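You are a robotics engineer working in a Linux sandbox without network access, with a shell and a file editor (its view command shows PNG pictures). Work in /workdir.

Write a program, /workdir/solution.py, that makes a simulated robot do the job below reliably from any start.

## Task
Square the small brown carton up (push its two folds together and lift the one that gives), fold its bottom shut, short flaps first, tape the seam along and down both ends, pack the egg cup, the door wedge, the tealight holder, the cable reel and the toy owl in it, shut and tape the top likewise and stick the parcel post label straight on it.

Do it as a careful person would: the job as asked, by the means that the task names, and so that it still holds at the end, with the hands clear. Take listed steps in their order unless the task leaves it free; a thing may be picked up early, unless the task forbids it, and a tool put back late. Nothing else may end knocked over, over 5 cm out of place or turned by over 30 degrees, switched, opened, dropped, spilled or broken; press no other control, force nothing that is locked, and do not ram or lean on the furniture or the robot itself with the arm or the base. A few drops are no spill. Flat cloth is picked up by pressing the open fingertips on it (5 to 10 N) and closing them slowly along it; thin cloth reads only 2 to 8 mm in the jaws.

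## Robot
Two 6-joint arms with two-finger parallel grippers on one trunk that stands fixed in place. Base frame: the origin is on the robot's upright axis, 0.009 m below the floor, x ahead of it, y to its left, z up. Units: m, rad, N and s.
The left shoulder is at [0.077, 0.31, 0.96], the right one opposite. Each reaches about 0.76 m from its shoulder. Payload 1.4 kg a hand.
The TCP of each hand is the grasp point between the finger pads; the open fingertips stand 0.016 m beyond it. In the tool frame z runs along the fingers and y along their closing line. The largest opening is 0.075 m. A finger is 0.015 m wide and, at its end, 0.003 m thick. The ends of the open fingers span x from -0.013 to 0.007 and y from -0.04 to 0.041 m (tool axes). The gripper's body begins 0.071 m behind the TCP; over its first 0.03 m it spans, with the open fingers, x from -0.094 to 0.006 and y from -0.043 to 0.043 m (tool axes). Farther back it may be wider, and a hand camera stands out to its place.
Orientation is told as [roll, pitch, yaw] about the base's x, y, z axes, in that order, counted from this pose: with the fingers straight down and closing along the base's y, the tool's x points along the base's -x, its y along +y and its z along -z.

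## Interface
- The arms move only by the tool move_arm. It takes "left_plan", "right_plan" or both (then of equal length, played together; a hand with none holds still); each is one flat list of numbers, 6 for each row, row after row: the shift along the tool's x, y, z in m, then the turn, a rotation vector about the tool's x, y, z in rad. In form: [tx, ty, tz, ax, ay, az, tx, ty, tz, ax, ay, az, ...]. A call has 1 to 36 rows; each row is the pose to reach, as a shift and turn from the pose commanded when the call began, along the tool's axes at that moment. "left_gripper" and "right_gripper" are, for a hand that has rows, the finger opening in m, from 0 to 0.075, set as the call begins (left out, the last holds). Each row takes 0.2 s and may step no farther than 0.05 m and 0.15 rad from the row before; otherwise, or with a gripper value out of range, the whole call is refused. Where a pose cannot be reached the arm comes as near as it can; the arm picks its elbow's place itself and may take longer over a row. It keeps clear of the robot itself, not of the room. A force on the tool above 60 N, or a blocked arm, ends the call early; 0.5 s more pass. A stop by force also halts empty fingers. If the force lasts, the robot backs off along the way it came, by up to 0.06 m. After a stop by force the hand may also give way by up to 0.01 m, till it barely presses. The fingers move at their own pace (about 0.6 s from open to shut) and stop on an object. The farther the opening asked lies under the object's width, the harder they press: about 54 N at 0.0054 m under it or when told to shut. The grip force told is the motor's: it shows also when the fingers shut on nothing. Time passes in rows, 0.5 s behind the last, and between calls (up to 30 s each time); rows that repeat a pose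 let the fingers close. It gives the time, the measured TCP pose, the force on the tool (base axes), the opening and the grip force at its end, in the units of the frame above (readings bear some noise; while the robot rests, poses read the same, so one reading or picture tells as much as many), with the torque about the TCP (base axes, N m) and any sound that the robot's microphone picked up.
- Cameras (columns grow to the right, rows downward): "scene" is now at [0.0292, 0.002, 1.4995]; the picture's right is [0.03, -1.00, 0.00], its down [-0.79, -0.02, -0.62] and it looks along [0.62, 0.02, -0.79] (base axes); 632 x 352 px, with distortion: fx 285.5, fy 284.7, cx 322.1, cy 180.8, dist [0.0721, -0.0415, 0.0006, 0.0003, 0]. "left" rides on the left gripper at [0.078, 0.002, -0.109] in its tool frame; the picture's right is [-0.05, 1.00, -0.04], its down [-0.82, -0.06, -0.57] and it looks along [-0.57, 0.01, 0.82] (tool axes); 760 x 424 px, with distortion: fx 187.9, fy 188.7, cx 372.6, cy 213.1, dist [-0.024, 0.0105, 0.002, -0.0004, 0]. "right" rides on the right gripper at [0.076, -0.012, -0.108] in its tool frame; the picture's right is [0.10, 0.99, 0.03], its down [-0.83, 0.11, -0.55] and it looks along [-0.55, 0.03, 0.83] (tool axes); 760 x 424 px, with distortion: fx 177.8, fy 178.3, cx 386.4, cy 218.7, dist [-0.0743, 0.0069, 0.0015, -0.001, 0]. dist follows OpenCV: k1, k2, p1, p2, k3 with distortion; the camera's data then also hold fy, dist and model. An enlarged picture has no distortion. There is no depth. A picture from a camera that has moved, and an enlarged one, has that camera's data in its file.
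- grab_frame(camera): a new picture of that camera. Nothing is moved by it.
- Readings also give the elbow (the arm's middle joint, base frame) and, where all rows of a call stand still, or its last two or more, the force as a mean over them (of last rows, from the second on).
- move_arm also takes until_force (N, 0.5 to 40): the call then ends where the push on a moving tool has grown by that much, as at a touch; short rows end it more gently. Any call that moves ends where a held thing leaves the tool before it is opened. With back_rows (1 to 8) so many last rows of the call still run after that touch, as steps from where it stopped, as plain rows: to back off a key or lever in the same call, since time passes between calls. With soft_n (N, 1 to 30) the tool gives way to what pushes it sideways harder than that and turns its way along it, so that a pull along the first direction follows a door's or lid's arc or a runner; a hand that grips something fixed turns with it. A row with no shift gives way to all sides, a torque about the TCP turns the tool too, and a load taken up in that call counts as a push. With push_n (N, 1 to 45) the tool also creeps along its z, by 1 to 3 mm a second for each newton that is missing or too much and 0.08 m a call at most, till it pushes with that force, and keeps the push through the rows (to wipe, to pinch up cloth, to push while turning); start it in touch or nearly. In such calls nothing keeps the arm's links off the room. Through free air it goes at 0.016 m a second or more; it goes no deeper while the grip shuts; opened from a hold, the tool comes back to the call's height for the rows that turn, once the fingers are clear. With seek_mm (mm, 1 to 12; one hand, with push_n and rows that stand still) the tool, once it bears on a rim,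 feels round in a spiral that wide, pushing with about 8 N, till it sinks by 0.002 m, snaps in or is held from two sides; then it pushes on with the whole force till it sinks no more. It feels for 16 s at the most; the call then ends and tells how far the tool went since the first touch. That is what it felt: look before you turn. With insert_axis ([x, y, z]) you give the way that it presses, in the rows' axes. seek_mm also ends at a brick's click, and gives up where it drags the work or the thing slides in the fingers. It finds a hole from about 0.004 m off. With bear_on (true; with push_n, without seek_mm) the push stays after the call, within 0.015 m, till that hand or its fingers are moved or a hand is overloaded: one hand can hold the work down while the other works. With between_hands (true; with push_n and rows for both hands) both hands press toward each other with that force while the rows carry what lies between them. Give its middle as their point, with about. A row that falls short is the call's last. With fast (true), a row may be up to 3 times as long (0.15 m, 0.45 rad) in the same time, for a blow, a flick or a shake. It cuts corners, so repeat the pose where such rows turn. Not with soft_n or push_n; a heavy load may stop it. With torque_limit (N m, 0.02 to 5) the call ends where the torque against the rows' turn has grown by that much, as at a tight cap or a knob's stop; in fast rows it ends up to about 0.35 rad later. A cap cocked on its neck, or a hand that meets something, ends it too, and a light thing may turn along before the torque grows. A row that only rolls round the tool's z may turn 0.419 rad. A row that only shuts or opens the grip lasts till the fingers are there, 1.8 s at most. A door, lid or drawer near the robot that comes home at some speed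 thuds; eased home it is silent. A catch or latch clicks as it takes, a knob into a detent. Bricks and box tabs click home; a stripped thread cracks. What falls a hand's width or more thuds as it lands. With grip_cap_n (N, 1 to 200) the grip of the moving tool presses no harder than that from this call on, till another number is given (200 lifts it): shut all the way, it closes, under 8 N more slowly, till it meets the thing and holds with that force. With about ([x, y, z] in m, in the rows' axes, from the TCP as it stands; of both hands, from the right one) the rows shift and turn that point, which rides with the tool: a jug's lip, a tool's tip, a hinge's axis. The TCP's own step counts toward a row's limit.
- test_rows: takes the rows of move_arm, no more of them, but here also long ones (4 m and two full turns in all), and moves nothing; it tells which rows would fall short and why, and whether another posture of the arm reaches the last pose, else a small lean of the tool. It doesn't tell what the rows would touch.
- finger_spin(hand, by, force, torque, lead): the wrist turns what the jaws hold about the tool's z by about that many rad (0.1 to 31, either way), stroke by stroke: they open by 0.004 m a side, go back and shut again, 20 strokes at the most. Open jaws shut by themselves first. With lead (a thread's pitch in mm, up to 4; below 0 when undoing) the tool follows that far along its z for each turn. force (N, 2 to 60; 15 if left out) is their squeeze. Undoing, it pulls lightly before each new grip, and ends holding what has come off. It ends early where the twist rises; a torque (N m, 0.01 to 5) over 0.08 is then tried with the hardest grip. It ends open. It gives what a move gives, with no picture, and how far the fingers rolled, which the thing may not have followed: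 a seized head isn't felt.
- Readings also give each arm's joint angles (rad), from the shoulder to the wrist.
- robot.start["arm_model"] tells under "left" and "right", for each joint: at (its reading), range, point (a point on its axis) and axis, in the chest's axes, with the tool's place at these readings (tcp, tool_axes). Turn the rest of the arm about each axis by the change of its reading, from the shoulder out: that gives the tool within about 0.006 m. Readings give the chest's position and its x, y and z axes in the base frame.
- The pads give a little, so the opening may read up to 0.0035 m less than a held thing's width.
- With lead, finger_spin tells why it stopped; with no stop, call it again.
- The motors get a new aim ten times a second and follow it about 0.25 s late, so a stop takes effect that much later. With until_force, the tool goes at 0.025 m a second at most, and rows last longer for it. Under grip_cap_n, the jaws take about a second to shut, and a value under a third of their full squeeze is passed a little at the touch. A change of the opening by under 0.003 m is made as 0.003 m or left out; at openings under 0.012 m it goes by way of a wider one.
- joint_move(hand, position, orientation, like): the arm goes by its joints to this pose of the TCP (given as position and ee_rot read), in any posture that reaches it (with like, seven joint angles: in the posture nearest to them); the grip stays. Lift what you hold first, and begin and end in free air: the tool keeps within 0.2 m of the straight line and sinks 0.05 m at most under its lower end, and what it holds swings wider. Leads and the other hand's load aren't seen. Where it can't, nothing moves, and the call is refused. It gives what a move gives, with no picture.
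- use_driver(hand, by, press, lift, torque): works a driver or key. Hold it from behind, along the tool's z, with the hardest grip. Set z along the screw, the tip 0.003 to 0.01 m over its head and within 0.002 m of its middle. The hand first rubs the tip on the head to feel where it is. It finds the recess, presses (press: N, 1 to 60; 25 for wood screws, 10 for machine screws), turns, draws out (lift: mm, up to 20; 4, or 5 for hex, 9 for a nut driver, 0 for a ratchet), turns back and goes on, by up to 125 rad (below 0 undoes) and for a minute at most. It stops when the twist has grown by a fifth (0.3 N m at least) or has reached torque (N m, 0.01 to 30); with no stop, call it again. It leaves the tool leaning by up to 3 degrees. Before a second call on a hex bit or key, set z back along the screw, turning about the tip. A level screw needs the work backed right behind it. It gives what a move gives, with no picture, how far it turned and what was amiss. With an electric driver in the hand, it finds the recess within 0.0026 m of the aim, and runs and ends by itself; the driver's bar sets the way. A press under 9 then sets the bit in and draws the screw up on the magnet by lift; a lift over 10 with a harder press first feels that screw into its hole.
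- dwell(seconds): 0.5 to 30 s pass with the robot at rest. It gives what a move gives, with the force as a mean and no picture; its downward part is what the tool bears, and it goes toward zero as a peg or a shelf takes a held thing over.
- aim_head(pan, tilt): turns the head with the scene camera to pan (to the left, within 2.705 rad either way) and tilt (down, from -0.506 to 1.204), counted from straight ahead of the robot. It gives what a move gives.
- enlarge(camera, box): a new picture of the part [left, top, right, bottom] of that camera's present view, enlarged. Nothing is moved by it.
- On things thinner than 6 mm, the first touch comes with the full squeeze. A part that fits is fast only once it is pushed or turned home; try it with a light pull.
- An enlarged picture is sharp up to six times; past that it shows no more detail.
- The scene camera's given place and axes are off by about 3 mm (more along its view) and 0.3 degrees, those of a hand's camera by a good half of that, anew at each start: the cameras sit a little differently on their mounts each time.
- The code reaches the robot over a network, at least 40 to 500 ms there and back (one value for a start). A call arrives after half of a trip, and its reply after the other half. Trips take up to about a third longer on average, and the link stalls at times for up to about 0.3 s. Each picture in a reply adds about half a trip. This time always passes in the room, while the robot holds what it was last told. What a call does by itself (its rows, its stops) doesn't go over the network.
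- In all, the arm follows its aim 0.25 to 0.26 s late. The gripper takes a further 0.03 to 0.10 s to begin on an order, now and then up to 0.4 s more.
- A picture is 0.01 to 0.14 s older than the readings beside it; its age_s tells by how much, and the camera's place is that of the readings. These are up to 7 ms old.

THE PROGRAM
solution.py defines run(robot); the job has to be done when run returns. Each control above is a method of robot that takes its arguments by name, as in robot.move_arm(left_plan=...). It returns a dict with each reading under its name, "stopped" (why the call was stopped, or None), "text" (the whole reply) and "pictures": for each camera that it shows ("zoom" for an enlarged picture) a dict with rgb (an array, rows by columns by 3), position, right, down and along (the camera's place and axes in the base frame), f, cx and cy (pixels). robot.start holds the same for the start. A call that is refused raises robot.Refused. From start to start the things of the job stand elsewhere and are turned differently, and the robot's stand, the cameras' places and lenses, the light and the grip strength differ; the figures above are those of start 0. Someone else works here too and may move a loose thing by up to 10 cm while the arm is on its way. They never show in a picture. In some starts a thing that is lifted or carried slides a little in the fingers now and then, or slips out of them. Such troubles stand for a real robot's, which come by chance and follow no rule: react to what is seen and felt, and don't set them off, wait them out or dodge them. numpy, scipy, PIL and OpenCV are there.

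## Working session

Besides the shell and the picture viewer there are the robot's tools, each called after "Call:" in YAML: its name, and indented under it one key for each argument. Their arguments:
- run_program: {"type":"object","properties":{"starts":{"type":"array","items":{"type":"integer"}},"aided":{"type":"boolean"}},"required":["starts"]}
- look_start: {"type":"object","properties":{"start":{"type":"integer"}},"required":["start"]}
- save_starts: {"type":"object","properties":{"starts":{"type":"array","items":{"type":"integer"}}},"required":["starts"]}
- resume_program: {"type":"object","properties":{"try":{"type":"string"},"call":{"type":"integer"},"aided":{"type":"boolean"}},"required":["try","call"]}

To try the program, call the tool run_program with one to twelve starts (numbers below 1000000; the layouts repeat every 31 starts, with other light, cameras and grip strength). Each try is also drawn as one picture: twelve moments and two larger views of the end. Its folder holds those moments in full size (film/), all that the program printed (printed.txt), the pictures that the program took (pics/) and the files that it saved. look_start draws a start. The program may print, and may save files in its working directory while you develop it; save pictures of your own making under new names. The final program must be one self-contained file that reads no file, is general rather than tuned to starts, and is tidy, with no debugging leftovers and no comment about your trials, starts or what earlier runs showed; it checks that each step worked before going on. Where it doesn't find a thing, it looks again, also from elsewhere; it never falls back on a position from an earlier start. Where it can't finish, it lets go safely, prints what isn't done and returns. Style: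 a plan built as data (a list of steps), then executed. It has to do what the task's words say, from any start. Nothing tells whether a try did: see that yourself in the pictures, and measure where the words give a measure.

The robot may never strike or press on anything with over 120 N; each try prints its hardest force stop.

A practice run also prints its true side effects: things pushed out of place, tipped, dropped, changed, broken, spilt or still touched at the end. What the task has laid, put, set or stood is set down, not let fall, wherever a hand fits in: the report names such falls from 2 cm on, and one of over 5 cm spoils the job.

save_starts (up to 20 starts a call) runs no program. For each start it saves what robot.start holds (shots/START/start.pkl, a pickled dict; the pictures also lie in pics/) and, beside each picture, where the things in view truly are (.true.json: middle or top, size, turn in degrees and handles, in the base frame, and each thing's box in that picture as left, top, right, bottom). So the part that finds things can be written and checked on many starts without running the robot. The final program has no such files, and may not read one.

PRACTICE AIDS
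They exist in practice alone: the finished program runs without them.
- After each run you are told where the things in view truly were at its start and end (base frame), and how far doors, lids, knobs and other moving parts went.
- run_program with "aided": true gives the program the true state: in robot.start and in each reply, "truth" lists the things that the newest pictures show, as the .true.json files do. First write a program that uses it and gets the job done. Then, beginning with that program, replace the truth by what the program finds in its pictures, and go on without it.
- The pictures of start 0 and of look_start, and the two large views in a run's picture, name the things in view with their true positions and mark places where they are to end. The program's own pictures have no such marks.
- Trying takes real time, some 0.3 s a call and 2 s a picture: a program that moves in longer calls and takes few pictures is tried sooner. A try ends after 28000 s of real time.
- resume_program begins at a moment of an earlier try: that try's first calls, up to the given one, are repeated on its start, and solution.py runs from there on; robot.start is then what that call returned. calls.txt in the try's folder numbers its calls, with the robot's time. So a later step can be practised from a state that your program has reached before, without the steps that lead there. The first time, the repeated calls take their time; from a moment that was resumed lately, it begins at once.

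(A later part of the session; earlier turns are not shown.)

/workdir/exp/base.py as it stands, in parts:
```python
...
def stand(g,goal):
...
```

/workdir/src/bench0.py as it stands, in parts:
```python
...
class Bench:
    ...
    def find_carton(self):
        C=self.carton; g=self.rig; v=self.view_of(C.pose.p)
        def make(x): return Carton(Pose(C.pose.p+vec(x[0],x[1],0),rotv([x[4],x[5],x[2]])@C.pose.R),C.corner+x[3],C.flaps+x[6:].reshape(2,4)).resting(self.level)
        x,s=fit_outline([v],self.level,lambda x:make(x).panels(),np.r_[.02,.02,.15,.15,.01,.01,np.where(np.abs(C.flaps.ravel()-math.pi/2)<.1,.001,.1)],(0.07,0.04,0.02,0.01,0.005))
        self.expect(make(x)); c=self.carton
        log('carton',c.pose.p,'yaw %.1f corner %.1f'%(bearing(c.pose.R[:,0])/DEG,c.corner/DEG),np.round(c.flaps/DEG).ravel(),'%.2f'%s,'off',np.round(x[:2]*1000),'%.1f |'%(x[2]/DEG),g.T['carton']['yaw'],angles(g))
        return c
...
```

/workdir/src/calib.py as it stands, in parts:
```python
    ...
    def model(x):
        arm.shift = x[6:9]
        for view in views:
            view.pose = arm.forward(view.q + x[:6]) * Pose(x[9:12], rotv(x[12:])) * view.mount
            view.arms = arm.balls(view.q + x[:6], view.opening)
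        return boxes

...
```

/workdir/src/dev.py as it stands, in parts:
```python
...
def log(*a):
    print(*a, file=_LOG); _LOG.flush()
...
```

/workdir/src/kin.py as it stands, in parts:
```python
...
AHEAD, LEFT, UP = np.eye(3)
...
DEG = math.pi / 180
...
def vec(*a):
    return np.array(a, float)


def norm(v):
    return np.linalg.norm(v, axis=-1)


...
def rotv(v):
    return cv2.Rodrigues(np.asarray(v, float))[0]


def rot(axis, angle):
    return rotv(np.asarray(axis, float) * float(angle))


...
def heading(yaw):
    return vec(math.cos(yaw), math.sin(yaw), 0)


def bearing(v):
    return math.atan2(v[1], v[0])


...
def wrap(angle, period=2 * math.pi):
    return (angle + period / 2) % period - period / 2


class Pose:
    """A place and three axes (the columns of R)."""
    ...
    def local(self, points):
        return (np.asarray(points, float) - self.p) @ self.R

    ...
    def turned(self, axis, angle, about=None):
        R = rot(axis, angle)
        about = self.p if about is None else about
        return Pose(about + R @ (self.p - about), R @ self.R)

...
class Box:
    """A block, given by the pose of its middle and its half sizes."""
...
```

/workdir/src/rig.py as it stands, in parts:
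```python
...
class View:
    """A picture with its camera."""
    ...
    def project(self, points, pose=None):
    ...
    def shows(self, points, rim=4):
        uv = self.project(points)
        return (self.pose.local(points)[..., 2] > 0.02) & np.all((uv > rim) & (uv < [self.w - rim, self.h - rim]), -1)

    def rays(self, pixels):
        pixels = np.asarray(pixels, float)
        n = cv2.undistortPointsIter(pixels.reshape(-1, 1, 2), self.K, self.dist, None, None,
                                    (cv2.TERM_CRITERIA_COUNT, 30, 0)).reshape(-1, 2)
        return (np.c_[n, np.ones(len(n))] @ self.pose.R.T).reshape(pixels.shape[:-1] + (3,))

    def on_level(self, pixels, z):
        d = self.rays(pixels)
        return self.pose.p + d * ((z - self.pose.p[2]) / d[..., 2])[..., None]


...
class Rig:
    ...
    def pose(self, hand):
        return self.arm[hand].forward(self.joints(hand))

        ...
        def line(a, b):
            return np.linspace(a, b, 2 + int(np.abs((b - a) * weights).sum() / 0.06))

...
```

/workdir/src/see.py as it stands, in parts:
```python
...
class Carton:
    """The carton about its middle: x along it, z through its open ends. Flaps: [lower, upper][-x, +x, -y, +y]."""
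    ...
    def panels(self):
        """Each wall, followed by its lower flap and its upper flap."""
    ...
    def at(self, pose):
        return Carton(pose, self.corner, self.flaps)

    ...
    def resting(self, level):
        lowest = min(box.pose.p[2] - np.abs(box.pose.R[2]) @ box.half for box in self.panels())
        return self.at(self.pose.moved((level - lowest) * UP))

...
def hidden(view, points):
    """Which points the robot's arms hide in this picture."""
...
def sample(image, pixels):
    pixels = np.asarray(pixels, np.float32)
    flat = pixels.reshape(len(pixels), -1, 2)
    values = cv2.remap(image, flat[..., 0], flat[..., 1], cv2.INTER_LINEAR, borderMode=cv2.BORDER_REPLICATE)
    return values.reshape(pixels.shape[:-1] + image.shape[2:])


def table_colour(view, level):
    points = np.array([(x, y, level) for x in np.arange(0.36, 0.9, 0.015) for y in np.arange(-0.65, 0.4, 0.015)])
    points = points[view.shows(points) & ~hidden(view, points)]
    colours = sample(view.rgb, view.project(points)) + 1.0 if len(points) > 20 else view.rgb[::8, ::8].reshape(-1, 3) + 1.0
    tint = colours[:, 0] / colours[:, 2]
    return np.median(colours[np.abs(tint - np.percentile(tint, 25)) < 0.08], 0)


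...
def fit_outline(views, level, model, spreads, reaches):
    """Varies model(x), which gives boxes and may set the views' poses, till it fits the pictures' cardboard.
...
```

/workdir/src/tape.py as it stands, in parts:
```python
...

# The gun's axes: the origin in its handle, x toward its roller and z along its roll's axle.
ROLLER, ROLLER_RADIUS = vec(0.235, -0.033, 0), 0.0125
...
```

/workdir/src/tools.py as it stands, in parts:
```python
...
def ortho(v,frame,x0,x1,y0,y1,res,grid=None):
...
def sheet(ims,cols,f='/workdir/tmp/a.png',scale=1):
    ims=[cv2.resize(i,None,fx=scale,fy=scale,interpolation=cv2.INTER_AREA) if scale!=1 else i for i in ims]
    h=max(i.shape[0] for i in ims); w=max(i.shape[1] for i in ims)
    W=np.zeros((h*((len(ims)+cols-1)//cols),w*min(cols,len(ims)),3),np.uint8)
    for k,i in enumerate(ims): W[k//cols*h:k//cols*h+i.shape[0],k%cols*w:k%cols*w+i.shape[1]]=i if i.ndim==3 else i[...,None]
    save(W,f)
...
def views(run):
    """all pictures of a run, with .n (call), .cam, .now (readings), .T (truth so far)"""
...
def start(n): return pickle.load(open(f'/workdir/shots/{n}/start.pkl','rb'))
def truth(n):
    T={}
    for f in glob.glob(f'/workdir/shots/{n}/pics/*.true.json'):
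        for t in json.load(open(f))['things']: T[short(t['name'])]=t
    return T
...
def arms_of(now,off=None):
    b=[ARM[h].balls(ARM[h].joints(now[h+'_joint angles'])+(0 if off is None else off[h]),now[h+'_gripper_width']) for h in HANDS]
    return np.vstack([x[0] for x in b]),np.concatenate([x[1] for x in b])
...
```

View /workdir/tmp/a.png

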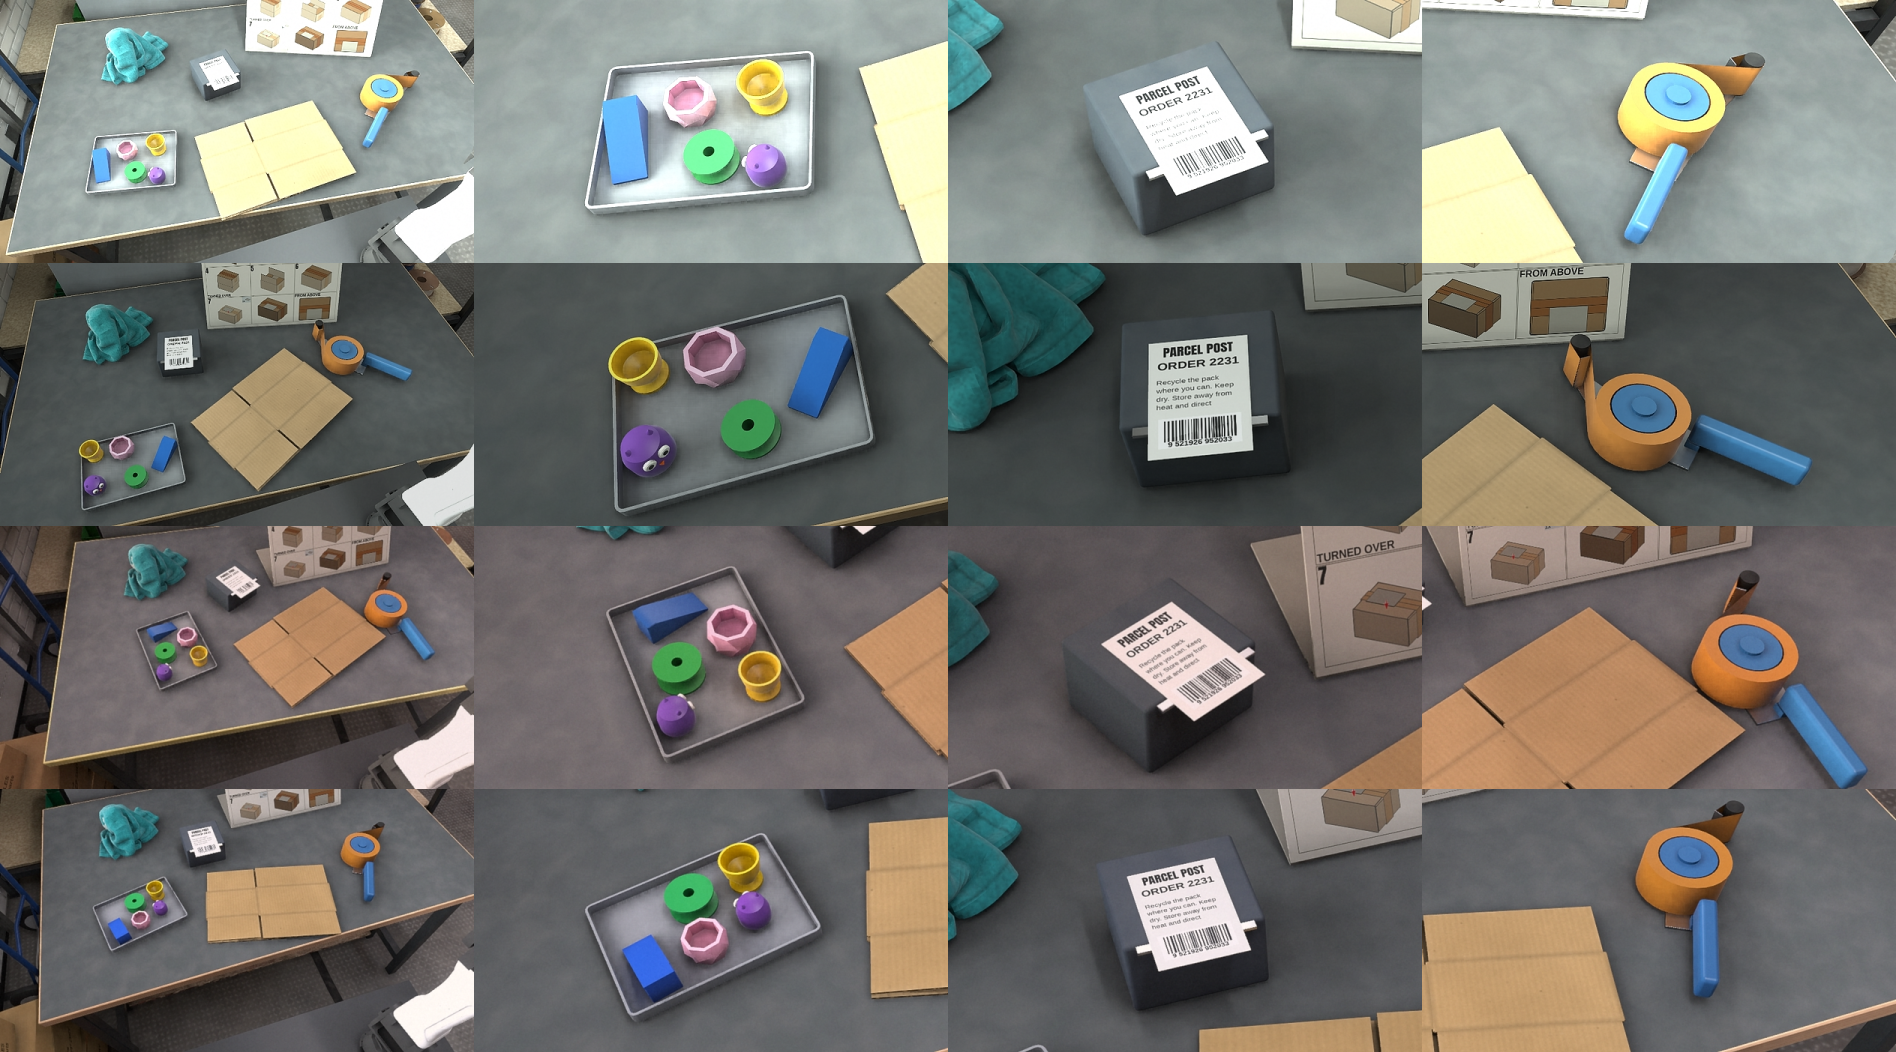

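```bash
cd /workdir && cat > tmp/v.py <<'E'
import sys; sys.path.insert(0,'/workdir/src')
from tools import *
IT=('egg cup', 'door wedge', 'tealight holder', 'cable reel', 'toy owl')
def hs(v,g,P,r):
    h=cv2.cvtColor((cv2.GaussianBlur(v.rgb.astype(np.float32),(0,0),.7)/g.astype(np.float32)),cv2.COLOR_RGB2HSV)
    pts=np.array([vec(*P)+[a,b,0] for a in np.linspace(-r,r,7) for b in np.linspace(-r,r,7)]); c=sample(h,v.project(pts).round()); c[:,0]=(c[:,0]+10)%360-10
    return '%3d/%2d/%.1f'%tuple(np.median(c,0)*[1,100,1])
for s in (24,26,14,18,7,10,19,20,2,15,30):
    vs=[v for v in views('053_start%d'%s) if v.cam=='scene']; T=vs[-1].T; z=T['carton']['foot_top_z'][0]
    G=[table_colour(v,z) for v in vs]; g=G[5]
    print(s,[int(a.mean()) for a in G],*[hs(vs[2],g,T[n]['centre'],.01) for n in IT],'C',hs(vs[1],g,T['carton']['centre'],.04),'L',hs(vs[3],g,T['parcel post label']['centre'],.03))
print()
for s in range(31):
    S=start(s); v=View(S['pictures']['scene']); v.arms=arms_of(S); T=truth(s); g=table_colour(v,.74)
    if s not in (24,26,14,18,7,10,19,20,2,15,30): print(s,*[hs(v,g,T[n]['centre'],.008) if not hidden(v,np.array([T[n]['centre']]))[0] else '-' for n in IT])
E
python3 tmp/v.py
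```

```text
24 [194, 163, 167, 134, 162, 162]  40/62/1.6 209/57/1.5 336/28/1.6 138/47/1.5 274/41/1.5 C  44/25/1.6 L 347/ 6/1.6
26 [142, 115, 119, 103, 118, 123]  39/76/1.4 218/71/1.7 344/37/1.5 129/64/1.5 269/49/1.6 C  31/42/1.7 L  -5/ 7/2.1
14 [125, 98, 107, 84, 96, 106]  41/76/1.5 219/53/1.6 336/36/1.4 127/59/1.6 269/48/1.3 C  31/44/1.7 L  28/ 5/2.2
18 [84, 75, 82, 59, 73, 77]  38/73/1.9 214/74/2.3 337/35/1.8 131/56/1.9 272/52/2.0 C  30/40/2.3 L  18/ 6/2.7
7 [108, 94, 98, 77, 96, 96]  39/79/1.7 221/71/2.2 340/37/1.8 137/60/1.8 274/53/1.7 C  34/43/1.9 L  31/ 7/2.4
10 [103, 89, 92, 72, 88, 90]  38/82/1.7 218/64/2.5 344/36/1.8 138/60/2.1 273/43/1.8 C  33/42/2.1 L  33/ 8/2.8
19 [118, 97, 99, 82, 99, 99]  43/83/1.5 221/75/2.3 340/34/1.7 138/66/1.9 274/56/1.2 C  32/45/2.0 L  17/ 6/2.4
20 [118, 104, 108, 76, 101, 101]  37/88/1.4 218/74/2.0 346/37/1.5 129/62/1.8 271/48/1.7 C  33/43/1.9 L  33/ 6/2.2
2 [122, 102, 115, 82, 105, 107]  36/77/1.6 220/63/2.0 337/37/1.7 131/67/1.8 270/45/1.6 C  30/44/1.9 L  31/ 8/2.3
15 [105, 86, 93, 74, 89, 91]  40/70/1.7 218/63/2.1 345/32/1.8 132/57/2.1 275/49/1.8 C  33/39/2.1 L  30/ 5/2.6
30 [118, 99, 104, 83, 109, 107]  40/77/1.4 219/74/2.2 343/37/1.7 133/64/1.7 272/48/1.7 C  32/44/1.8 L  10/ 5/2.3

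0  42/71/1.8 218/66/2.3 344/30/1.9 134/57/1.9 274/39/1.7
1  39/64/1.7 222/45/1.9 342/33/1.6 125/49/1.8 273/45/1.6
3  44/81/1.7 215/71/2.5 338/23/2.3 133/63/2.2 273/52/1.1
4  43/70/1.6 223/53/2.0 345/23/1.7 136/58/1.9 278/20/1.5
5  39/61/1.8 212/66/2.1 337/25/1.7 127/54/1.9 271/47/1.7
6  42/72/1.6 219/62/1.9 346/27/1.7 133/55/1.8 281/27/1.6
8  37/78/1.5 214/69/2.0 346/37/1.4 133/60/1.5 277/48/1.6
9  39/65/1.8 213/70/2.1 337/22/2.2 130/54/1.9 270/45/1.5
11  37/76/1.5 219/65/1.9 336/35/1.3 133/54/1.6 270/45/1.6
12  40/75/1.6 222/62/2.0 337/34/1.7 131/60/2.0 268/52/1.7
13  42/69/1.7 219/66/2.3 344/28/1.7 133/59/1.9 276/37/1.5
16  44/80/1.6 220/63/2.0 344/31/1.5 133/59/1.8 273/47/1.8
17  42/71/1.4 221/68/1.9 345/27/1.5 137/59/1.7 277/48/1.3
21  45/71/1.5 217/66/1.9 346/33/1.4 136/56/1.8 275/45/1.6
22  38/78/1.8 214/77/2.3 342/38/1.7 132/64/1.8 275/44/1.7
23  41/67/1.8 - - - 271/47/1.7
25 - 222/49/1.6 341/24/1.7 134/49/1.5 269/51/1.0
27  43/68/1.5 215/65/2.1 343/29/1.6 138/58/1.9 273/40/1.7
28  40/67/1.4 219/69/1.9 342/34/1.4 134/57/1.6 278/46/1.5
29  42/70/1.5 221/49/1.7 347/29/1.5 134/53/1.7 273/37/1.5
```

```bash
cd /workdir && cat > src/find.py <<'E'
from see import *  # LOCAL

# ---------------------------------------------------------------- finding things in pictures

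# A colour: its hue, how far from that it may be (degrees), and its least and most saturation.
CARD, YELLOW, GREEN = (34, 22, 0.14, 1), (42, 14, 0.54, 1), (132, 25, 0.22, 1)
BLUE, PURPLE, PINK = (214, 22, 0.24, 1), (272, 25, 0.2, 1), (340, 24, 0.14, 1)


def shades(view, level):
    """Hue, saturation and brightness, with the table taken for grey."""
    if not hasattr(view, 'shades'):
        rgb = cv2.GaussianBlur(view.rgb.astype(np.float32), (0, 0), 0.7)
        view.shades = cv2.cvtColor(rgb / table_colour(view, level).astype(np.float32), cv2.COLOR_RGB2HSV)
    return view.shades


def coloured(view, level, colour):
    hue, saturation, brightness = np.moveaxis(shades(view, level), -1, 0)
    return (np.abs(wrap(hue - colour[0], 360)) < colour[1]) & (colour[2] < saturation) & (saturation <= colour[3]) & (brightness > 0.25)


def opened(mask, size):
    disc = cv2.getStructuringElement(cv2.MORPH_ELLIPSE, (int(size) | 1,) * 2)
    return cv2.morphologyEx(mask.astype(np.uint8), cv2.MORPH_OPEN, disc)


class Patch:
    """A connected part of a mask: the pixels of its hull, and its place and area if it lies at this height."""

    def __init__(self, view, contour, height):
        self.pixels = cv2.convexHull(contour)[:, 0].astype(float)
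        self.points = view.on_level(self.pixels, height)
        middle, self.size, angle = cv2.minAreaRect(self.points[:, :2].astype(np.float32))
        self.pose = Pose([*middle, height], rot(UP, (angle + 90 * (self.size[1] > self.size[0])) * DEG))
        self.area = cv2.contourArea(view.on_level(contour[:, 0], height)[:, :2].astype(np.float32))


def patches(view, mask, height, least, most=1.0):
    contours = cv2.findContours(mask.astype(np.uint8), cv2.RETR_EXTERNAL, cv2.CHAIN_APPROX_SIMPLE)[0]
    found = [Patch(view, c, height) for c in contours if cv2.contourArea(c) > 25 and (view.rays(c[:, 0])[:, 2] < -0.1).all()]
    return [patch for patch in found if least < patch.area < most]


def fit_hulls(view, seen, model, spreads):
    """Varies model(x), which gives points for each patch, till their hulls match; gives x and the misfit in m."""
    ways = np.array([heading(a)[:2] for a in np.arange(32) * math.pi / 16])
    reaches = [(patch.pixels @ ways.T).max(0) for patch in seen]
    x = np.zeros(len(spreads))
    for _ in range(2):
        parts = model(x * spreads)
        outermost = np.vstack([part[(view.project(part) @ ways.T).argmax(0)] for part in parts])
        visible = view.shows(outermost) & ~hidden(view, outermost)
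        scale = np.mean(view.pose.local(outermost)[:, 2]) / view.K[0, 0]

        def misses(x):
            gaps = np.concatenate([(view.project(part) @ ways.T).max(0) - r for part, r in zip(model(x * spreads), reaches)])
            return scale * np.where(visible, gaps, np.minimum(gaps, 0))

        x = least_squares(lambda x: np.r_[misses(x) / 0.0015, x], x, loss='soft_l1').x
    return x * spreads, np.abs(misses(x)).mean() + 0.01 * (visible.mean() < 0.4)


def ring(radius, z, count=24):
    return np.array([radius * heading(a) + z * UP for a in np.arange(count) * 2 * math.pi / count])


def level_pose(x, y, z, yaw):
    return Pose([x, y, z], rot(UP, yaw))


def trace(view, image, points):
    """A picture's values at these points, and zero where it doesn't show them."""
    return sample(image, view.project(points)) * view.shows(points)


def see_table(view, level):
    """The table's near right corner, with x across the table; its wooden edging is warmer than its top."""
    warm = cv2.GaussianBlur(shades(view, level)[..., 1] * coloured(view, level, (34, 35, 0, 1)), (0, 0), 0.7)

    def edging(points, inward):
        return np.clip(trace(view, warm, points - 0.004 * inward) - trace(view, warm, points + 0.012 * inward), -0.05, 0.1).mean(-1) \
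            - np.minimum(trace(view, warm, points + 0.03 * inward), 0.1).mean(-1) / 2

    fronts = [level_pose(x, -0.2, level, yaw) for x in np.arange(0.12, 0.5, 0.003) for yaw in np.arange(-25, 25, 0.4) * DEG]
    places, turns = np.array([f.p for f in fronts])[:, None], np.array([f.R for f in fronts])[:, None]
    front = fronts[edging(places + turns[..., 1] * np.linspace(-0.5, 0.7, 80)[:, None], turns[..., 0]).argmax()]
    rights = np.arange(-0.9, -0.4, 0.002)
    scores = edging(front.at([[(x, y, 0) for x in np.linspace(0.02, 0.7, 60)] for y in rights]), front.R[:, 1])
    return front * Pose(rights[scores.argmax()] * LEFT)
E
cat > tmp/v.py <<'E'
import sys; sys.path.insert(0,'/workdir/src')
from tools import *
from find import *
ims=[]
for r,s in [('053',s) for s in (24,26,14,18,7,10,19,20,2,15,30,23)]+[('016',s) for s in (3,6,0)]:
    vs=[v for v in views('%s_start%d'%(r,s)) if v.cam=='scene']; T=vs[-1].T; z=T['egg cup']['foot_top_z'][0]-.004
    v=vs[0]; t=time.time(); tb=see_table(v,z); 
    print(s,tb,'%.1f'%(time.time()-t),np.round(tb.local(T['parcel post label']['centre']),3),T.get('order tray',{}).get('size'))
    ims.append(ortho(v,tb*Pose([0,0,0],rot(UP,-90*DEG)),-1.5,.1,-.1,.9,.004,.1))
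sheet(ims,4)
E
python3 tmp/v.py
```

```text
24 [0.1612 -0.8763 0.7430 | 180.0 0.0 172.6] 0.7 [0.406 0.793 0.075] None
26 [0.2651 -0.9188 0.7470 | 180.0 0.0 174.6] 0.6 [0.39  0.769 0.076] None
14 [0.2157 -0.9646 0.7390 | 180.0 0.0 174.6] 0.5 [0.428 0.786 0.076] None
18 [0.1545 -0.8519 0.7410 | 180.0 0.0 175.4] 0.5 [0.414 0.874 0.076] None
7 [0.1717 -0.8774 0.7390 | -180.0 0.0 175.0] 0.5 [0.392 0.761 0.075] None
10 [0.1633 -0.9411 0.7360 | 180.0 0.0 173.4] 0.6 [0.422 0.798 0.075] None
19 [0.3792 -0.9559 0.7350 | -180.0 0.0 -179.0] 0.5 [0.39  0.827 0.075] None
20 [0.1672 -0.8439 0.7440 | 180.0 0.0 175.4] 0.5 [0.406 0.862 0.076] None
2 [0.2085 -0.7856 0.7370 | 180.0 0.0 177.8] 0.6 [0.414 0.797 0.075] None
15 [0.2218 -0.9920 0.7400 | -180.0 0.0 -179.8] 0.5 [0.438 0.809 0.075] None
30 [0.3588 -0.7964 0.7400 | -180.0 0.0 -175.8] 0.5 [0.397 0.814 0.075] None
23 [0.2225 -0.8860 0.7370 | 180.0 0.0 173.8] 0.5 [0.445 0.827 0.075] None
3 [0.3175 -0.7973 0.7440 | -180.0 0.0 -174.6] 0.6 [0.38  0.882 0.076] None
6 [0.1955 -0.8611 0.7450 | 180.0 0.0 174.6] 0.5 [0.392 0.825 0.075] None
0 [0.4390 -0.9088 0.7490 | -180.0 0.0 -174.6] 0.5 [0.388 0.77  0.075] None
```

View /workdir/tmp/a.png

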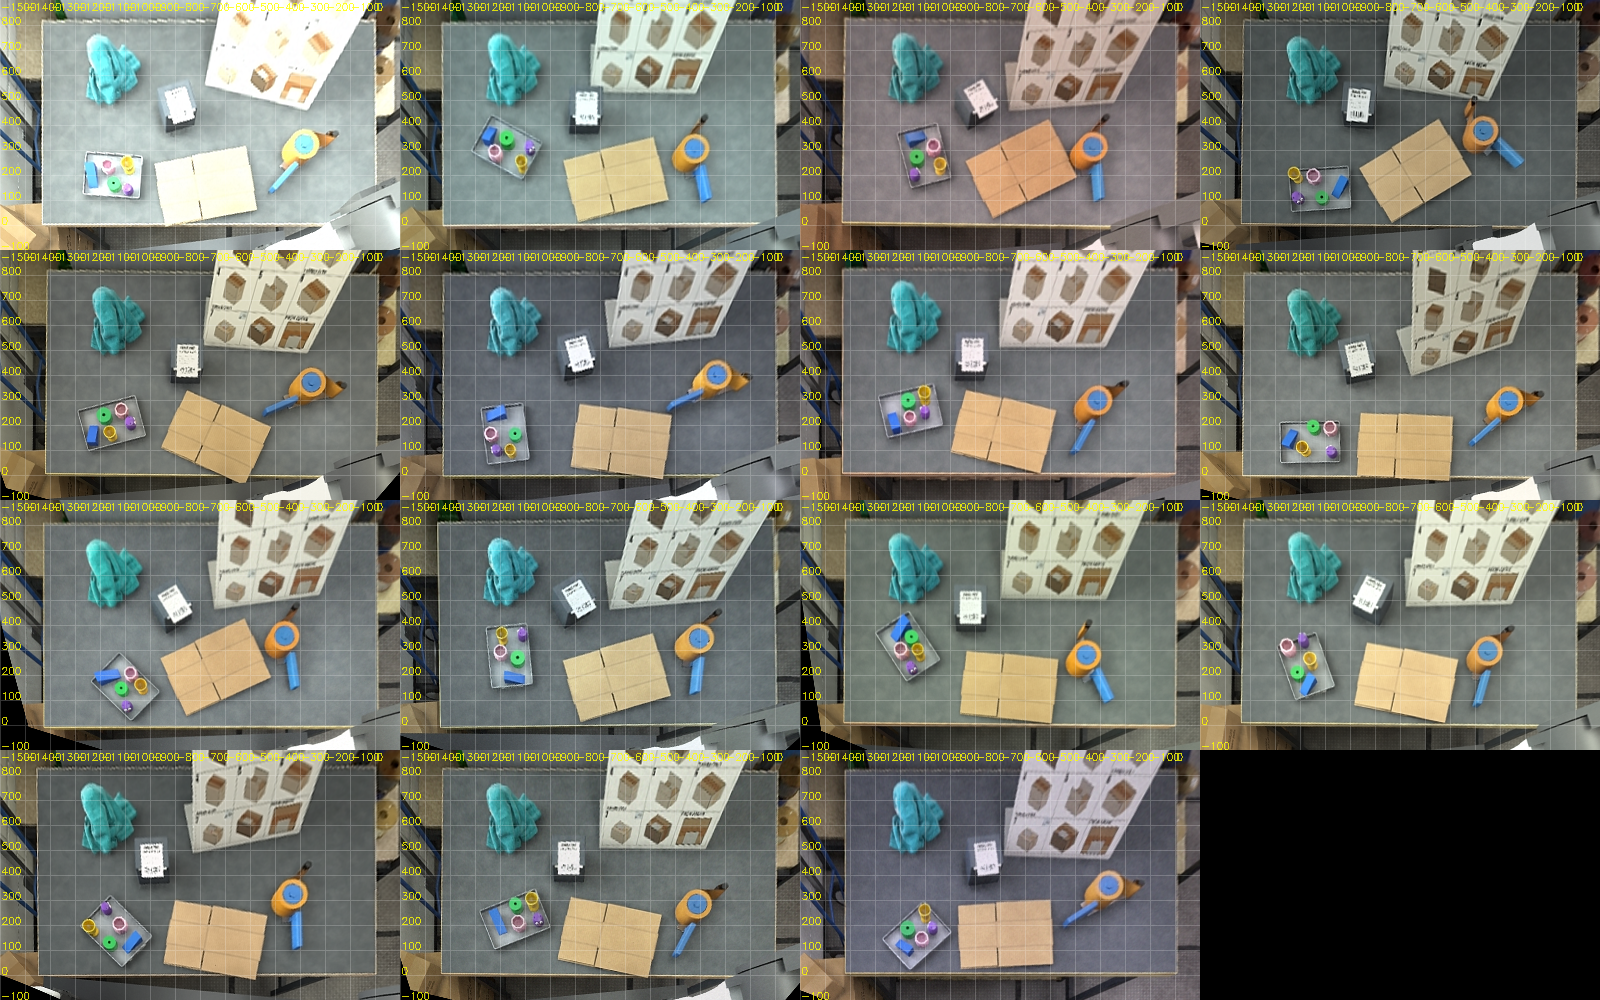

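```bash
cd /workdir && cat >> src/find.py <<'E'


def silhouette(view, boxes, shrink):
    mask = np.zeros((view.h // shrink, view.w // shrink), np.float32)
    for box in boxes:
        corners = (16 * ((view.project(box.corners()) + 0.5) / shrink - 0.5)).astype(np.int32)
        cv2.fillConvexPoly(mask, cv2.convexHull(corners), 1.0, shift=4)
    return mask


def card_votes(view, level, others, shrink):
    """A small picture: 1 on cardboard, -1 elsewhere and 0 where the arms or these other boxes are."""
    size = (view.w // shrink, view.h // shrink)
    votes = 2 * cv2.resize(coloured(view, level, CARD)[:size[1] * shrink].astype(np.float32), size, interpolation=cv2.INTER_AREA) - 1
    pixels = (np.indices(size).T.reshape(-1, 2) + 0.5) * shrink
    return votes * ~hidden(view, view.on_level(pixels, level)).reshape(votes.shape) * (1 - silhouette(view, others, shrink))


def search_carton(view, level, votes, shrink, carton, turns):
    """Slides the carton's silhouette over the picture at each turn; gives the carton that covers most cardboard."""
    found, rim = [], len(votes) // 2
    for turn in turns:
        pose = carton.pose.turned(UP, turn * DEG)
        for _ in range(2):
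            scores = cv2.matchTemplate(np.pad(votes, rim, constant_values=-0.2), silhouette(view, carton.at(pose).panels(), shrink), cv2.TM_CCORR)
            _, score, _, shift = cv2.minMaxLoc(scores)
            pose = Pose(view.on_level(view.project(pose.p) + shrink * (vec(*shift) - rim), pose.p[2]), pose.R)
        found.append((score * (1 - abs(turn) / 3000), turn, pose))
    return carton.at(max(found)[2])


def fit_carton(view, level, carton):
    """The carton near this one that fits the picture best, and the share of its silhouette that fits."""
    def model(x):
        pose = Pose(carton.pose.p + vec(*x[:2], 0), rotv(x[2:5]) @ carton.pose.R)
        return Carton(pose, carton.corner + x[5], carton.flaps + x[6:].reshape(2, 4)).resting(level)

    loose = np.r_[1.5, np.abs(carton.flaps.ravel() - 90 * DEG) > 0.1] * (carton.corner > 5 * DEG)
    x, share = fit_outline([view], level, lambda x: model(x).panels(), np.r_[.02, .02, .01, .01, .15, 0.1 * loose + 0.001],
                           (0.07, 0.04, 0.02, 0.01, 0.005))
    return model(x), share


def see_carton(view, level, others, shapes):
    """The carton in whichever of these shapes fits best; the first is tried where it is before all are sought."""
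    votes = card_votes(view, level, others, 4)

    def fitted(shape):
        carton, share = fit_carton(view, level, shape)
        inside = silhouette(view, carton.panels(), 4)
        around = cv2.dilate(inside, np.ones((15, 15))) - inside
        wrong = (inside * (votes < -0.6)).sum() + (around * opened(votes > 0.6, 5)).sum()
        cover = 1 - wrong / max(1, (inside * (votes != 0)).sum())
        log('carton', carton.pose.p, 'yaw %.1f corner %.1f' % (bearing(carton.pose.R[:, 0]) / DEG, carton.corner / DEG), np.round(carton.flaps / DEG).ravel(), 'share %.2f cover %.2f' % (share, cover), 'off', np.round((carton.pose.p - shapes[0].pose.p) * 1000))  # DEV
        return min(share / 0.5, (cover - 0.7) / 0.18), carton

    best = fitted(shapes[0])
    if best[0] < 1.25:
        sought = [fitted(search_carton(view, level, votes, 4, shape, range(-90, 90, 10))) for shape in shapes]
        best = max([best] + sought, key=lambda fit: fit[0])
    return best[1] if best[0] > 1 else None


def flat_carton(x, y, level, yaw):
    along = heading(yaw)
    return Carton(Pose([x, y, level + 0.0061], np.column_stack([along, -UP, np.cross(UP, along)])))


def see_level(view, carton, level):
    """The table's height, from how large the flat carton looks, and that carton."""
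    def model(x):
        place = view.on_level(view.project(carton.pose.p), carton.pose.p[2] + x[2]) + vec(*x[:2], 0)
        return flat_carton(*place[:2], level + x[2], bearing(carton.pose.R[:, 0]) + x[3])

    x, share = fit_outline([view], level, lambda x: model(x).panels(), vec(.02, .02, .03, .1), (0.06, 0.03, 0.012, 0.006, 0.004))
    return (level + x[2], model(x)) if share > 0.6 else None


def turned_part(*rings):
    return np.vstack([ring(*r) for r in rings])


# Each thing's colour and the points of its hull, from the middle of its foot.
ITEMS = {'egg cup': (YELLOW, turned_part((.02, 0), (.023, .042))),
         'door wedge': (BLUE, vec(*[(x, y, z) for x, z in ((-.04, 0), (-.04, .032), (.04, 0), (.04, .003)) for y in (-.017, .017)])),
         'tealight holder': (PINK, turned_part((.02, 0), (.0275, .016), (.023, .032))),
         'cable reel': (GREEN, turned_part((.026, 0), (.026, .026))),
         'toy owl': (PURPLE, turned_part((.014, .003), (.02, .014), (.02, .024), (.016, .034), (.008, .041)))}


def see_item(view, level, name, floor):
    """A box round the thing; floor(point) gives the height that it would stand at, or None where it cannot be."""
    colour, hull = ITEMS[name]
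    half, fits = np.ptp(hull, axis=0) / 2, []
    for patch in patches(view, opened(coloured(view, level, colour), 3), level + half[2], 0.0004, 0.008):
        foot = floor(patch.pose.p)
        for turn in () if foot is None else (0, math.pi) if half[0] > 1.5 * half[1] else (0,):
            def pose(x):
                return level_pose(*patch.pose.p[:2] + x[:2], foot, bearing(patch.pose.R[:, 0]) + turn + x[2])

            x, misfit = fit_hulls(view, [patch], lambda x: [pose(x).at(hull * (1 + x[3]))], vec(.03, .03, 1, .03))
            fits.append((misfit + 0.02 * abs(x[3]), Box(pose(x) * Pose(half * UP), half * (1 + x[3]))))
    misfit, box = min(fits, key=lambda fit: fit[0], default=(1, None))
    log('item', name, box and box.pose.p, '%.4f' % misfit)  # DEV
    return box if misfit < 0.009 else None


# The gun's axes: the origin in its handle, x toward its roller and z along its roll's axle.
HANDLE = Box(Pose([0.005, 0, 0]), (0.065, 0.012, 0.017)).corners()
HUB = ring(0.033, 0.027) + vec(0.129, 0.0265, 0)
GUN_HEIGHT = 0.029


def see_gun(view, level):
    """The lying gun, by its blue handle and the blue hub in its roll."""
    blue, fits = patches(view, opened(coloured(view, level, BLUE), 3), level + 0.05, 0.0012, 0.012), []
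    for hub, handle in itertools.permutations(blue, 2):
        roll = hub.pose.p + ring(0.044, 0)
        if 0.08 < norm(hub.pose.p - handle.pose.p) < 0.18 and trace(view, coloured(view, level, CARD).astype(np.uint8), roll).mean() > 0.4:
            def pose(x):
                return level_pose(*handle.pose.p[:2] + x[:2], level + GUN_HEIGHT, bearing(hub.pose.p - handle.pose.p) - 0.2 + x[2])

            x, misfit = fit_hulls(view, [handle, hub], lambda x: [pose(x).at(HANDLE), pose(x).at(HUB)], vec(.05, .05, .5))
            fits.append((misfit, pose(x)))
    misfit, gun = min(fits, key=lambda fit: fit[0], default=(1, None))
    log('gun', gun, '%.4f' % misfit)  # DEV
    return gun if misfit < 0.006 else None


# The label's axes: the origin in its middle, x from the end that is pinched to the other and z out of its print.
LABEL_LENGTH, LABEL_WIDTH, FEEDER_HEIGHT = 0.114, 0.076, 0.075
LABEL_HULL = np.vstack([ring(0.006, 0) + corner for corner in Box(Pose(np.zeros(3)), (0.051, 0.032, 0)).corners()[::2]])


def paper(view, level, height, least, most):
    """White patches with their print filled in and thin spurs taken off."""
    _, saturation, brightness = np.moveaxis(shades(view, level), -1, 0)
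    mask = ((saturation < 0.17) & (brightness > min(1.6, (1 + np.percentile(brightness, 99.5)) / 2))).astype(np.uint8)
    millimetre = view.K[0, 0] / 900
    mask = cv2.morphologyEx(mask, cv2.MORPH_CLOSE, np.ones((int(4 * millimetre) | 1,) * 2))
    cv2.drawContours(mask, cv2.findContours(mask, cv2.RETR_EXTERNAL, cv2.CHAIN_APPROX_SIMPLE)[0], -1, 1, -1)
    return patches(view, opened(mask, 12 * millimetre), height, least, most)


def see_label(view, level, height, ahead=AHEAD):
    """The label lying level at about this height, with its x more or less this way."""
    fits = []
    for patch in paper(view, level, height, 0.005, 0.012):
        def pose(x):
            return level_pose(*patch.pose.p + x[:3], bearing(patch.pose.R[:, 0] * np.sign(patch.pose.R[:, 0] @ ahead)) + x[3])

        x, misfit = fit_hulls(view, [patch], lambda x: [pose(x).at(LABEL_HULL)], vec(.02, .02, .002, .3))
        fits.append((misfit, pose(x)))
    misfit, label = min(fits, key=lambda fit: fit[0], default=(1, None))
    log('label', label, '%.4f' % misfit)  # DEV
    return label if misfit < 0.005 else None


def see_leaflet(view, level):
    """A box round the leaflet on its stand."""
    corners = vec(*[(x, y, z) for x, z in ((0, 0), (0.12, 0.265)) for y in (-0.21, 0.21)])
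    for patch in paper(view, level, level, 0.08, 2):
        if patch.pose.p[0] > 0.6:
            def pose(x):
                return level_pose(patch.points[:, 0].min() + x[0], patch.pose.p[1] + x[1], level, x[2])

            x, misfit = fit_hulls(view, [patch], lambda x: [pose(x).at(corners)], vec(.2, .2, .5))
            log('leaflet', pose(x), '%.4f' % misfit)  # DEV
            if misfit < 0.04:
                return Box(pose(x) * Pose([0.06, 0, 0.133], rot(LEFT, 24 * DEG)), (0.008, 0.215, 0.15))
    return None


def see_tray(view, level, middle):
    """A box round the tray, whose rim is a thin light line."""
    _, saturation, brightness = np.moveaxis(shades(view, level), -1, 0)
    rim = np.minimum(cv2.morphologyEx(brightness, cv2.MORPH_TOPHAT, np.ones((11, 11))), 0.2) * (saturation < 0.15)
    rim, along = cv2.GaussianBlur(rim, (0, 0), 3), np.linspace(-0.9, 0.9, 12)
    outline = vec(0.112, 0.083, 0.015) * [p for a in along for side in (-1, 1) for p in ((a, side, 1), (side, a, 1))]
    places = np.array([(middle[0] + x, middle[1] + y, level) for x in np.arange(-.06, .061, .004) for y in np.arange(-.06, .061, .004)])
    yaws = np.arange(0, 180, 2) * DEG
    scores = np.array([trace(view, rim, places[:, None] + outline @ rot(UP, yaw).T).mean(1) for yaw in yaws])
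    i, j = np.unravel_index(scores.argmax(), scores.shape)
    return Box(Pose(places[j] + 0.008 * UP, rot(UP, yaws[i])), (0.114, 0.085, 0.008))
E
cat > tmp/v.py <<'E'
import sys; sys.path.insert(0,'/workdir/src')
from tools import *
import find
from find import *
L=[]; find.log=lambda *a:L.append(a)
ims=[]
def dots(im,v,P,c=(255,0,0)):
    for u in v.project(P): cv2.circle(im,(int(round(u[0])),int(round(u[1]))),1,c,-1)
for r,s in [('053',s) for s in (24,26,14,18,7,10,19,20,2,15,30)]:
    vs=[v for v in views('%s_start%d'%(r,s)) if v.cam=='scene']; T=vs[-1].T; t=time.time()
    v=vs[5]; C=search_carton(v,.74,card_votes(v,.74,[],4),4,flat_carton(.5,-.2,.74,-90*DEG),range(-60,61,10))
    z,C=see_level(vs[1],C,.74); bias=C.panels()[9].pose.p-T['carton']['centre']
    out=[s,np.round(bias*1000),'%.1f'%(bearing(C.pose.R[:,0])/DEG-T['carton']['yaw'])]
    tb=see_table(vs[0],z); G0=see_gun(v,z); G=see_gun(vs[4],z); out+=['G',L[-2][-1],L[-1][-1]]
    floor=lambda p: z+.004 if norm((p-G.at(.06,0,0))[:2])>.14 and 0<tb.local(p)[0]<.7 and 0<tb.local(p)[1]<1.33 else None
    B={}
    for n in ITEMS:
        a=see_item(v,z,n,floor); b=B[n]=see_item(vs[2],z,n,floor)
        out+=['|',np.round((b.pose.p-bias-T[n]['centre'])[:2]*1000).astype(int),int(round((2*b.half[1]-min(T[n]['size'][:2]))*1000)),int(norm(a.pose.p-b.pose.p)*1000)]
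        if n=='door wedge': out+=['%.0fd'%wrap(bearing(b.pose.R[:,0])/DEG-T[n]['yaw'],180)]
    a=see_label(v,z,z+.075); b=see_label(vs[3],z,z+.075); tl=T['parcel post label']
    out+=['L',np.round((b.p-bias-tl['centre'])*1000),'%.1f'%(bearing(b.R[:,0])/DEG-tl['yaw']-90),L[-2][-1],L[-1][-1]]
    lf=see_leaflet(vs[0],z); out+=[L[-1][-1]]; tr=see_tray(vs[2],z,np.mean([b.pose.p for b in B.values()],0))
    print(*out,'%.1fs'%(time.time()-t))
    im=v.rgb.copy(); dots(im,v,tr.corners()); 
    if lf: dots(im,v,lf.corners())
    if s in (24,14,18,7,20,30):
        i2=vs[4].rgb.copy(); dots(i2,vs[4],G.at(np.vstack([HANDLE,HUB,[[.235,-.033,.027]]]))); i3=vs[2].rgb.copy(); dots(i3,vs[2],tr.corners()); ims+=[im,i2[:,130:-130],i3[:,130:-130]]
ims=[np.hstack([i[:351] for i in ims[k:k+3]]) for k in range(0,len(ims),3)]
sheet(ims,2,scale=.7)
E
python3 tmp/v.py | tr -s ' '
```

```text
24 [ 1. -3. 0.] -0.4 G 0.0030 0.0034 | [18 2] -15 0 | [3 1] -1 0 -0d | [13 4] -17 0 | [2 0] 0 0 | [0 0] 1 0 L [ 0. -2. -0.] -1.1 0.0009 0.0004 0.0193 1.4s
26 [-0. -3. -2.] 0.1 G 0.0017 0.0025 | [2 2] -1 1 | [1 2] -1 1 -2d | [-4 0] 1 1 | [-1 1] -1 0 | [-3 2] 2 0 L [ 2. 0. -2.] 0.1 0.0009 0.0004 0.0056 1.2s
14 [0. 7. 0.] 0.5 G 0.0017 0.0016 | [-1 -1] -3 0 | [1 0] 0 2 0d | [-4 -1] 1 1 | [ 1 -1] 0 1 | [-1 0] 2 0 L [ 1. -1. -2.] -1.4 0.0007 0.0007 0.0007 1.4s
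18 [-4. -9. 3.] -0.5 G 0.0017 0.0024 | [1 0] -2 0 | [1 0] -1 0 -0d | [ 0 -1] 2 0 | [0 1] 0 0 | [-1 1] 4 1 L [-0. -1. -0.] 0.1 0.0004 0.0002 0.0031 1.2s
7 [ 2. 1. -5.] -0.6 G 0.0027 0.0031 | [2 0] -1 0 | [1 2] 1 1 -2d | [-1 -1] 2 1 | [ 1 -1] -1 0 | [1 0] 2 0 L [ 0. -1. 0.] -0.4 0.0009 0.0003 0.0017 1.3s
10 [-9. -2. 1.] 0.4 G 0.0025 0.0031 | [0 1] -1 0 | [0 0] -1 0 -0d | [-4 0] 1 1 | [0 1] 1 0 | [0 1] 0 0 L [-1. 1. -0.] -0.6 0.0007 0.0005 0.0054 1.2s
19 [11. -2. 1.] -0.1 G 0.0022 0.0029 | [0 1] -1 1 | [-2 0] 0 0 -0d | [-4 -1] 3 1 | [-2 -1] -2 1 | [-3 0] 2 0 L [-0. 1. -1.] -0.9 0.0007 0.0005 0.0014 1.4s
20 [-7. 2. 0.] 0.3 G 0.0027 0.0025 | [2 0] 0 0 | [1 3] 2 1 -0d | [-2 -2] 0 1 | [ 1 -1] 2 0 | [ 0 -1] 1 0 L [-1. -1. -1.] -0.2 0.0006 0.0003 0.0003 1.4s
2 [1. 2. 2.] 0.2 G 0.0017 0.0014 | [2 0] 0 1 | [-1 3] 2 2 0d | [ 0 -1] 1 0 | [1 0] 1 0 | [ 0 -1] 2 0 L [-0. -1. 0.] -0.7 0.0005 0.0004 0.0015 1.4s
15 [-8. -2. 7.] -0.6 G 0.0018 0.0018 | [ 2 -1] -1 0 | [2 0] 0 0 0d | [-4 -2] -3 2 | [ 1 -1] -1 0 | [-1 -1] 2 0 L [-0. -1. -0.] -1.5 0.0006 0.0007 0.0065 1.3s
30 [ 3. 4. -3.] -0.0 G 0.0014 0.0024 | [1 1] 0 0 | [0 0] 0 1 -1d | [-5 -2] 3 1 | [1 1] -1 2 | [-2 -1] 3 2 L [-1. -0. 1.] -0.2 0.0005 0.0003 0.0029 1.5s
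```

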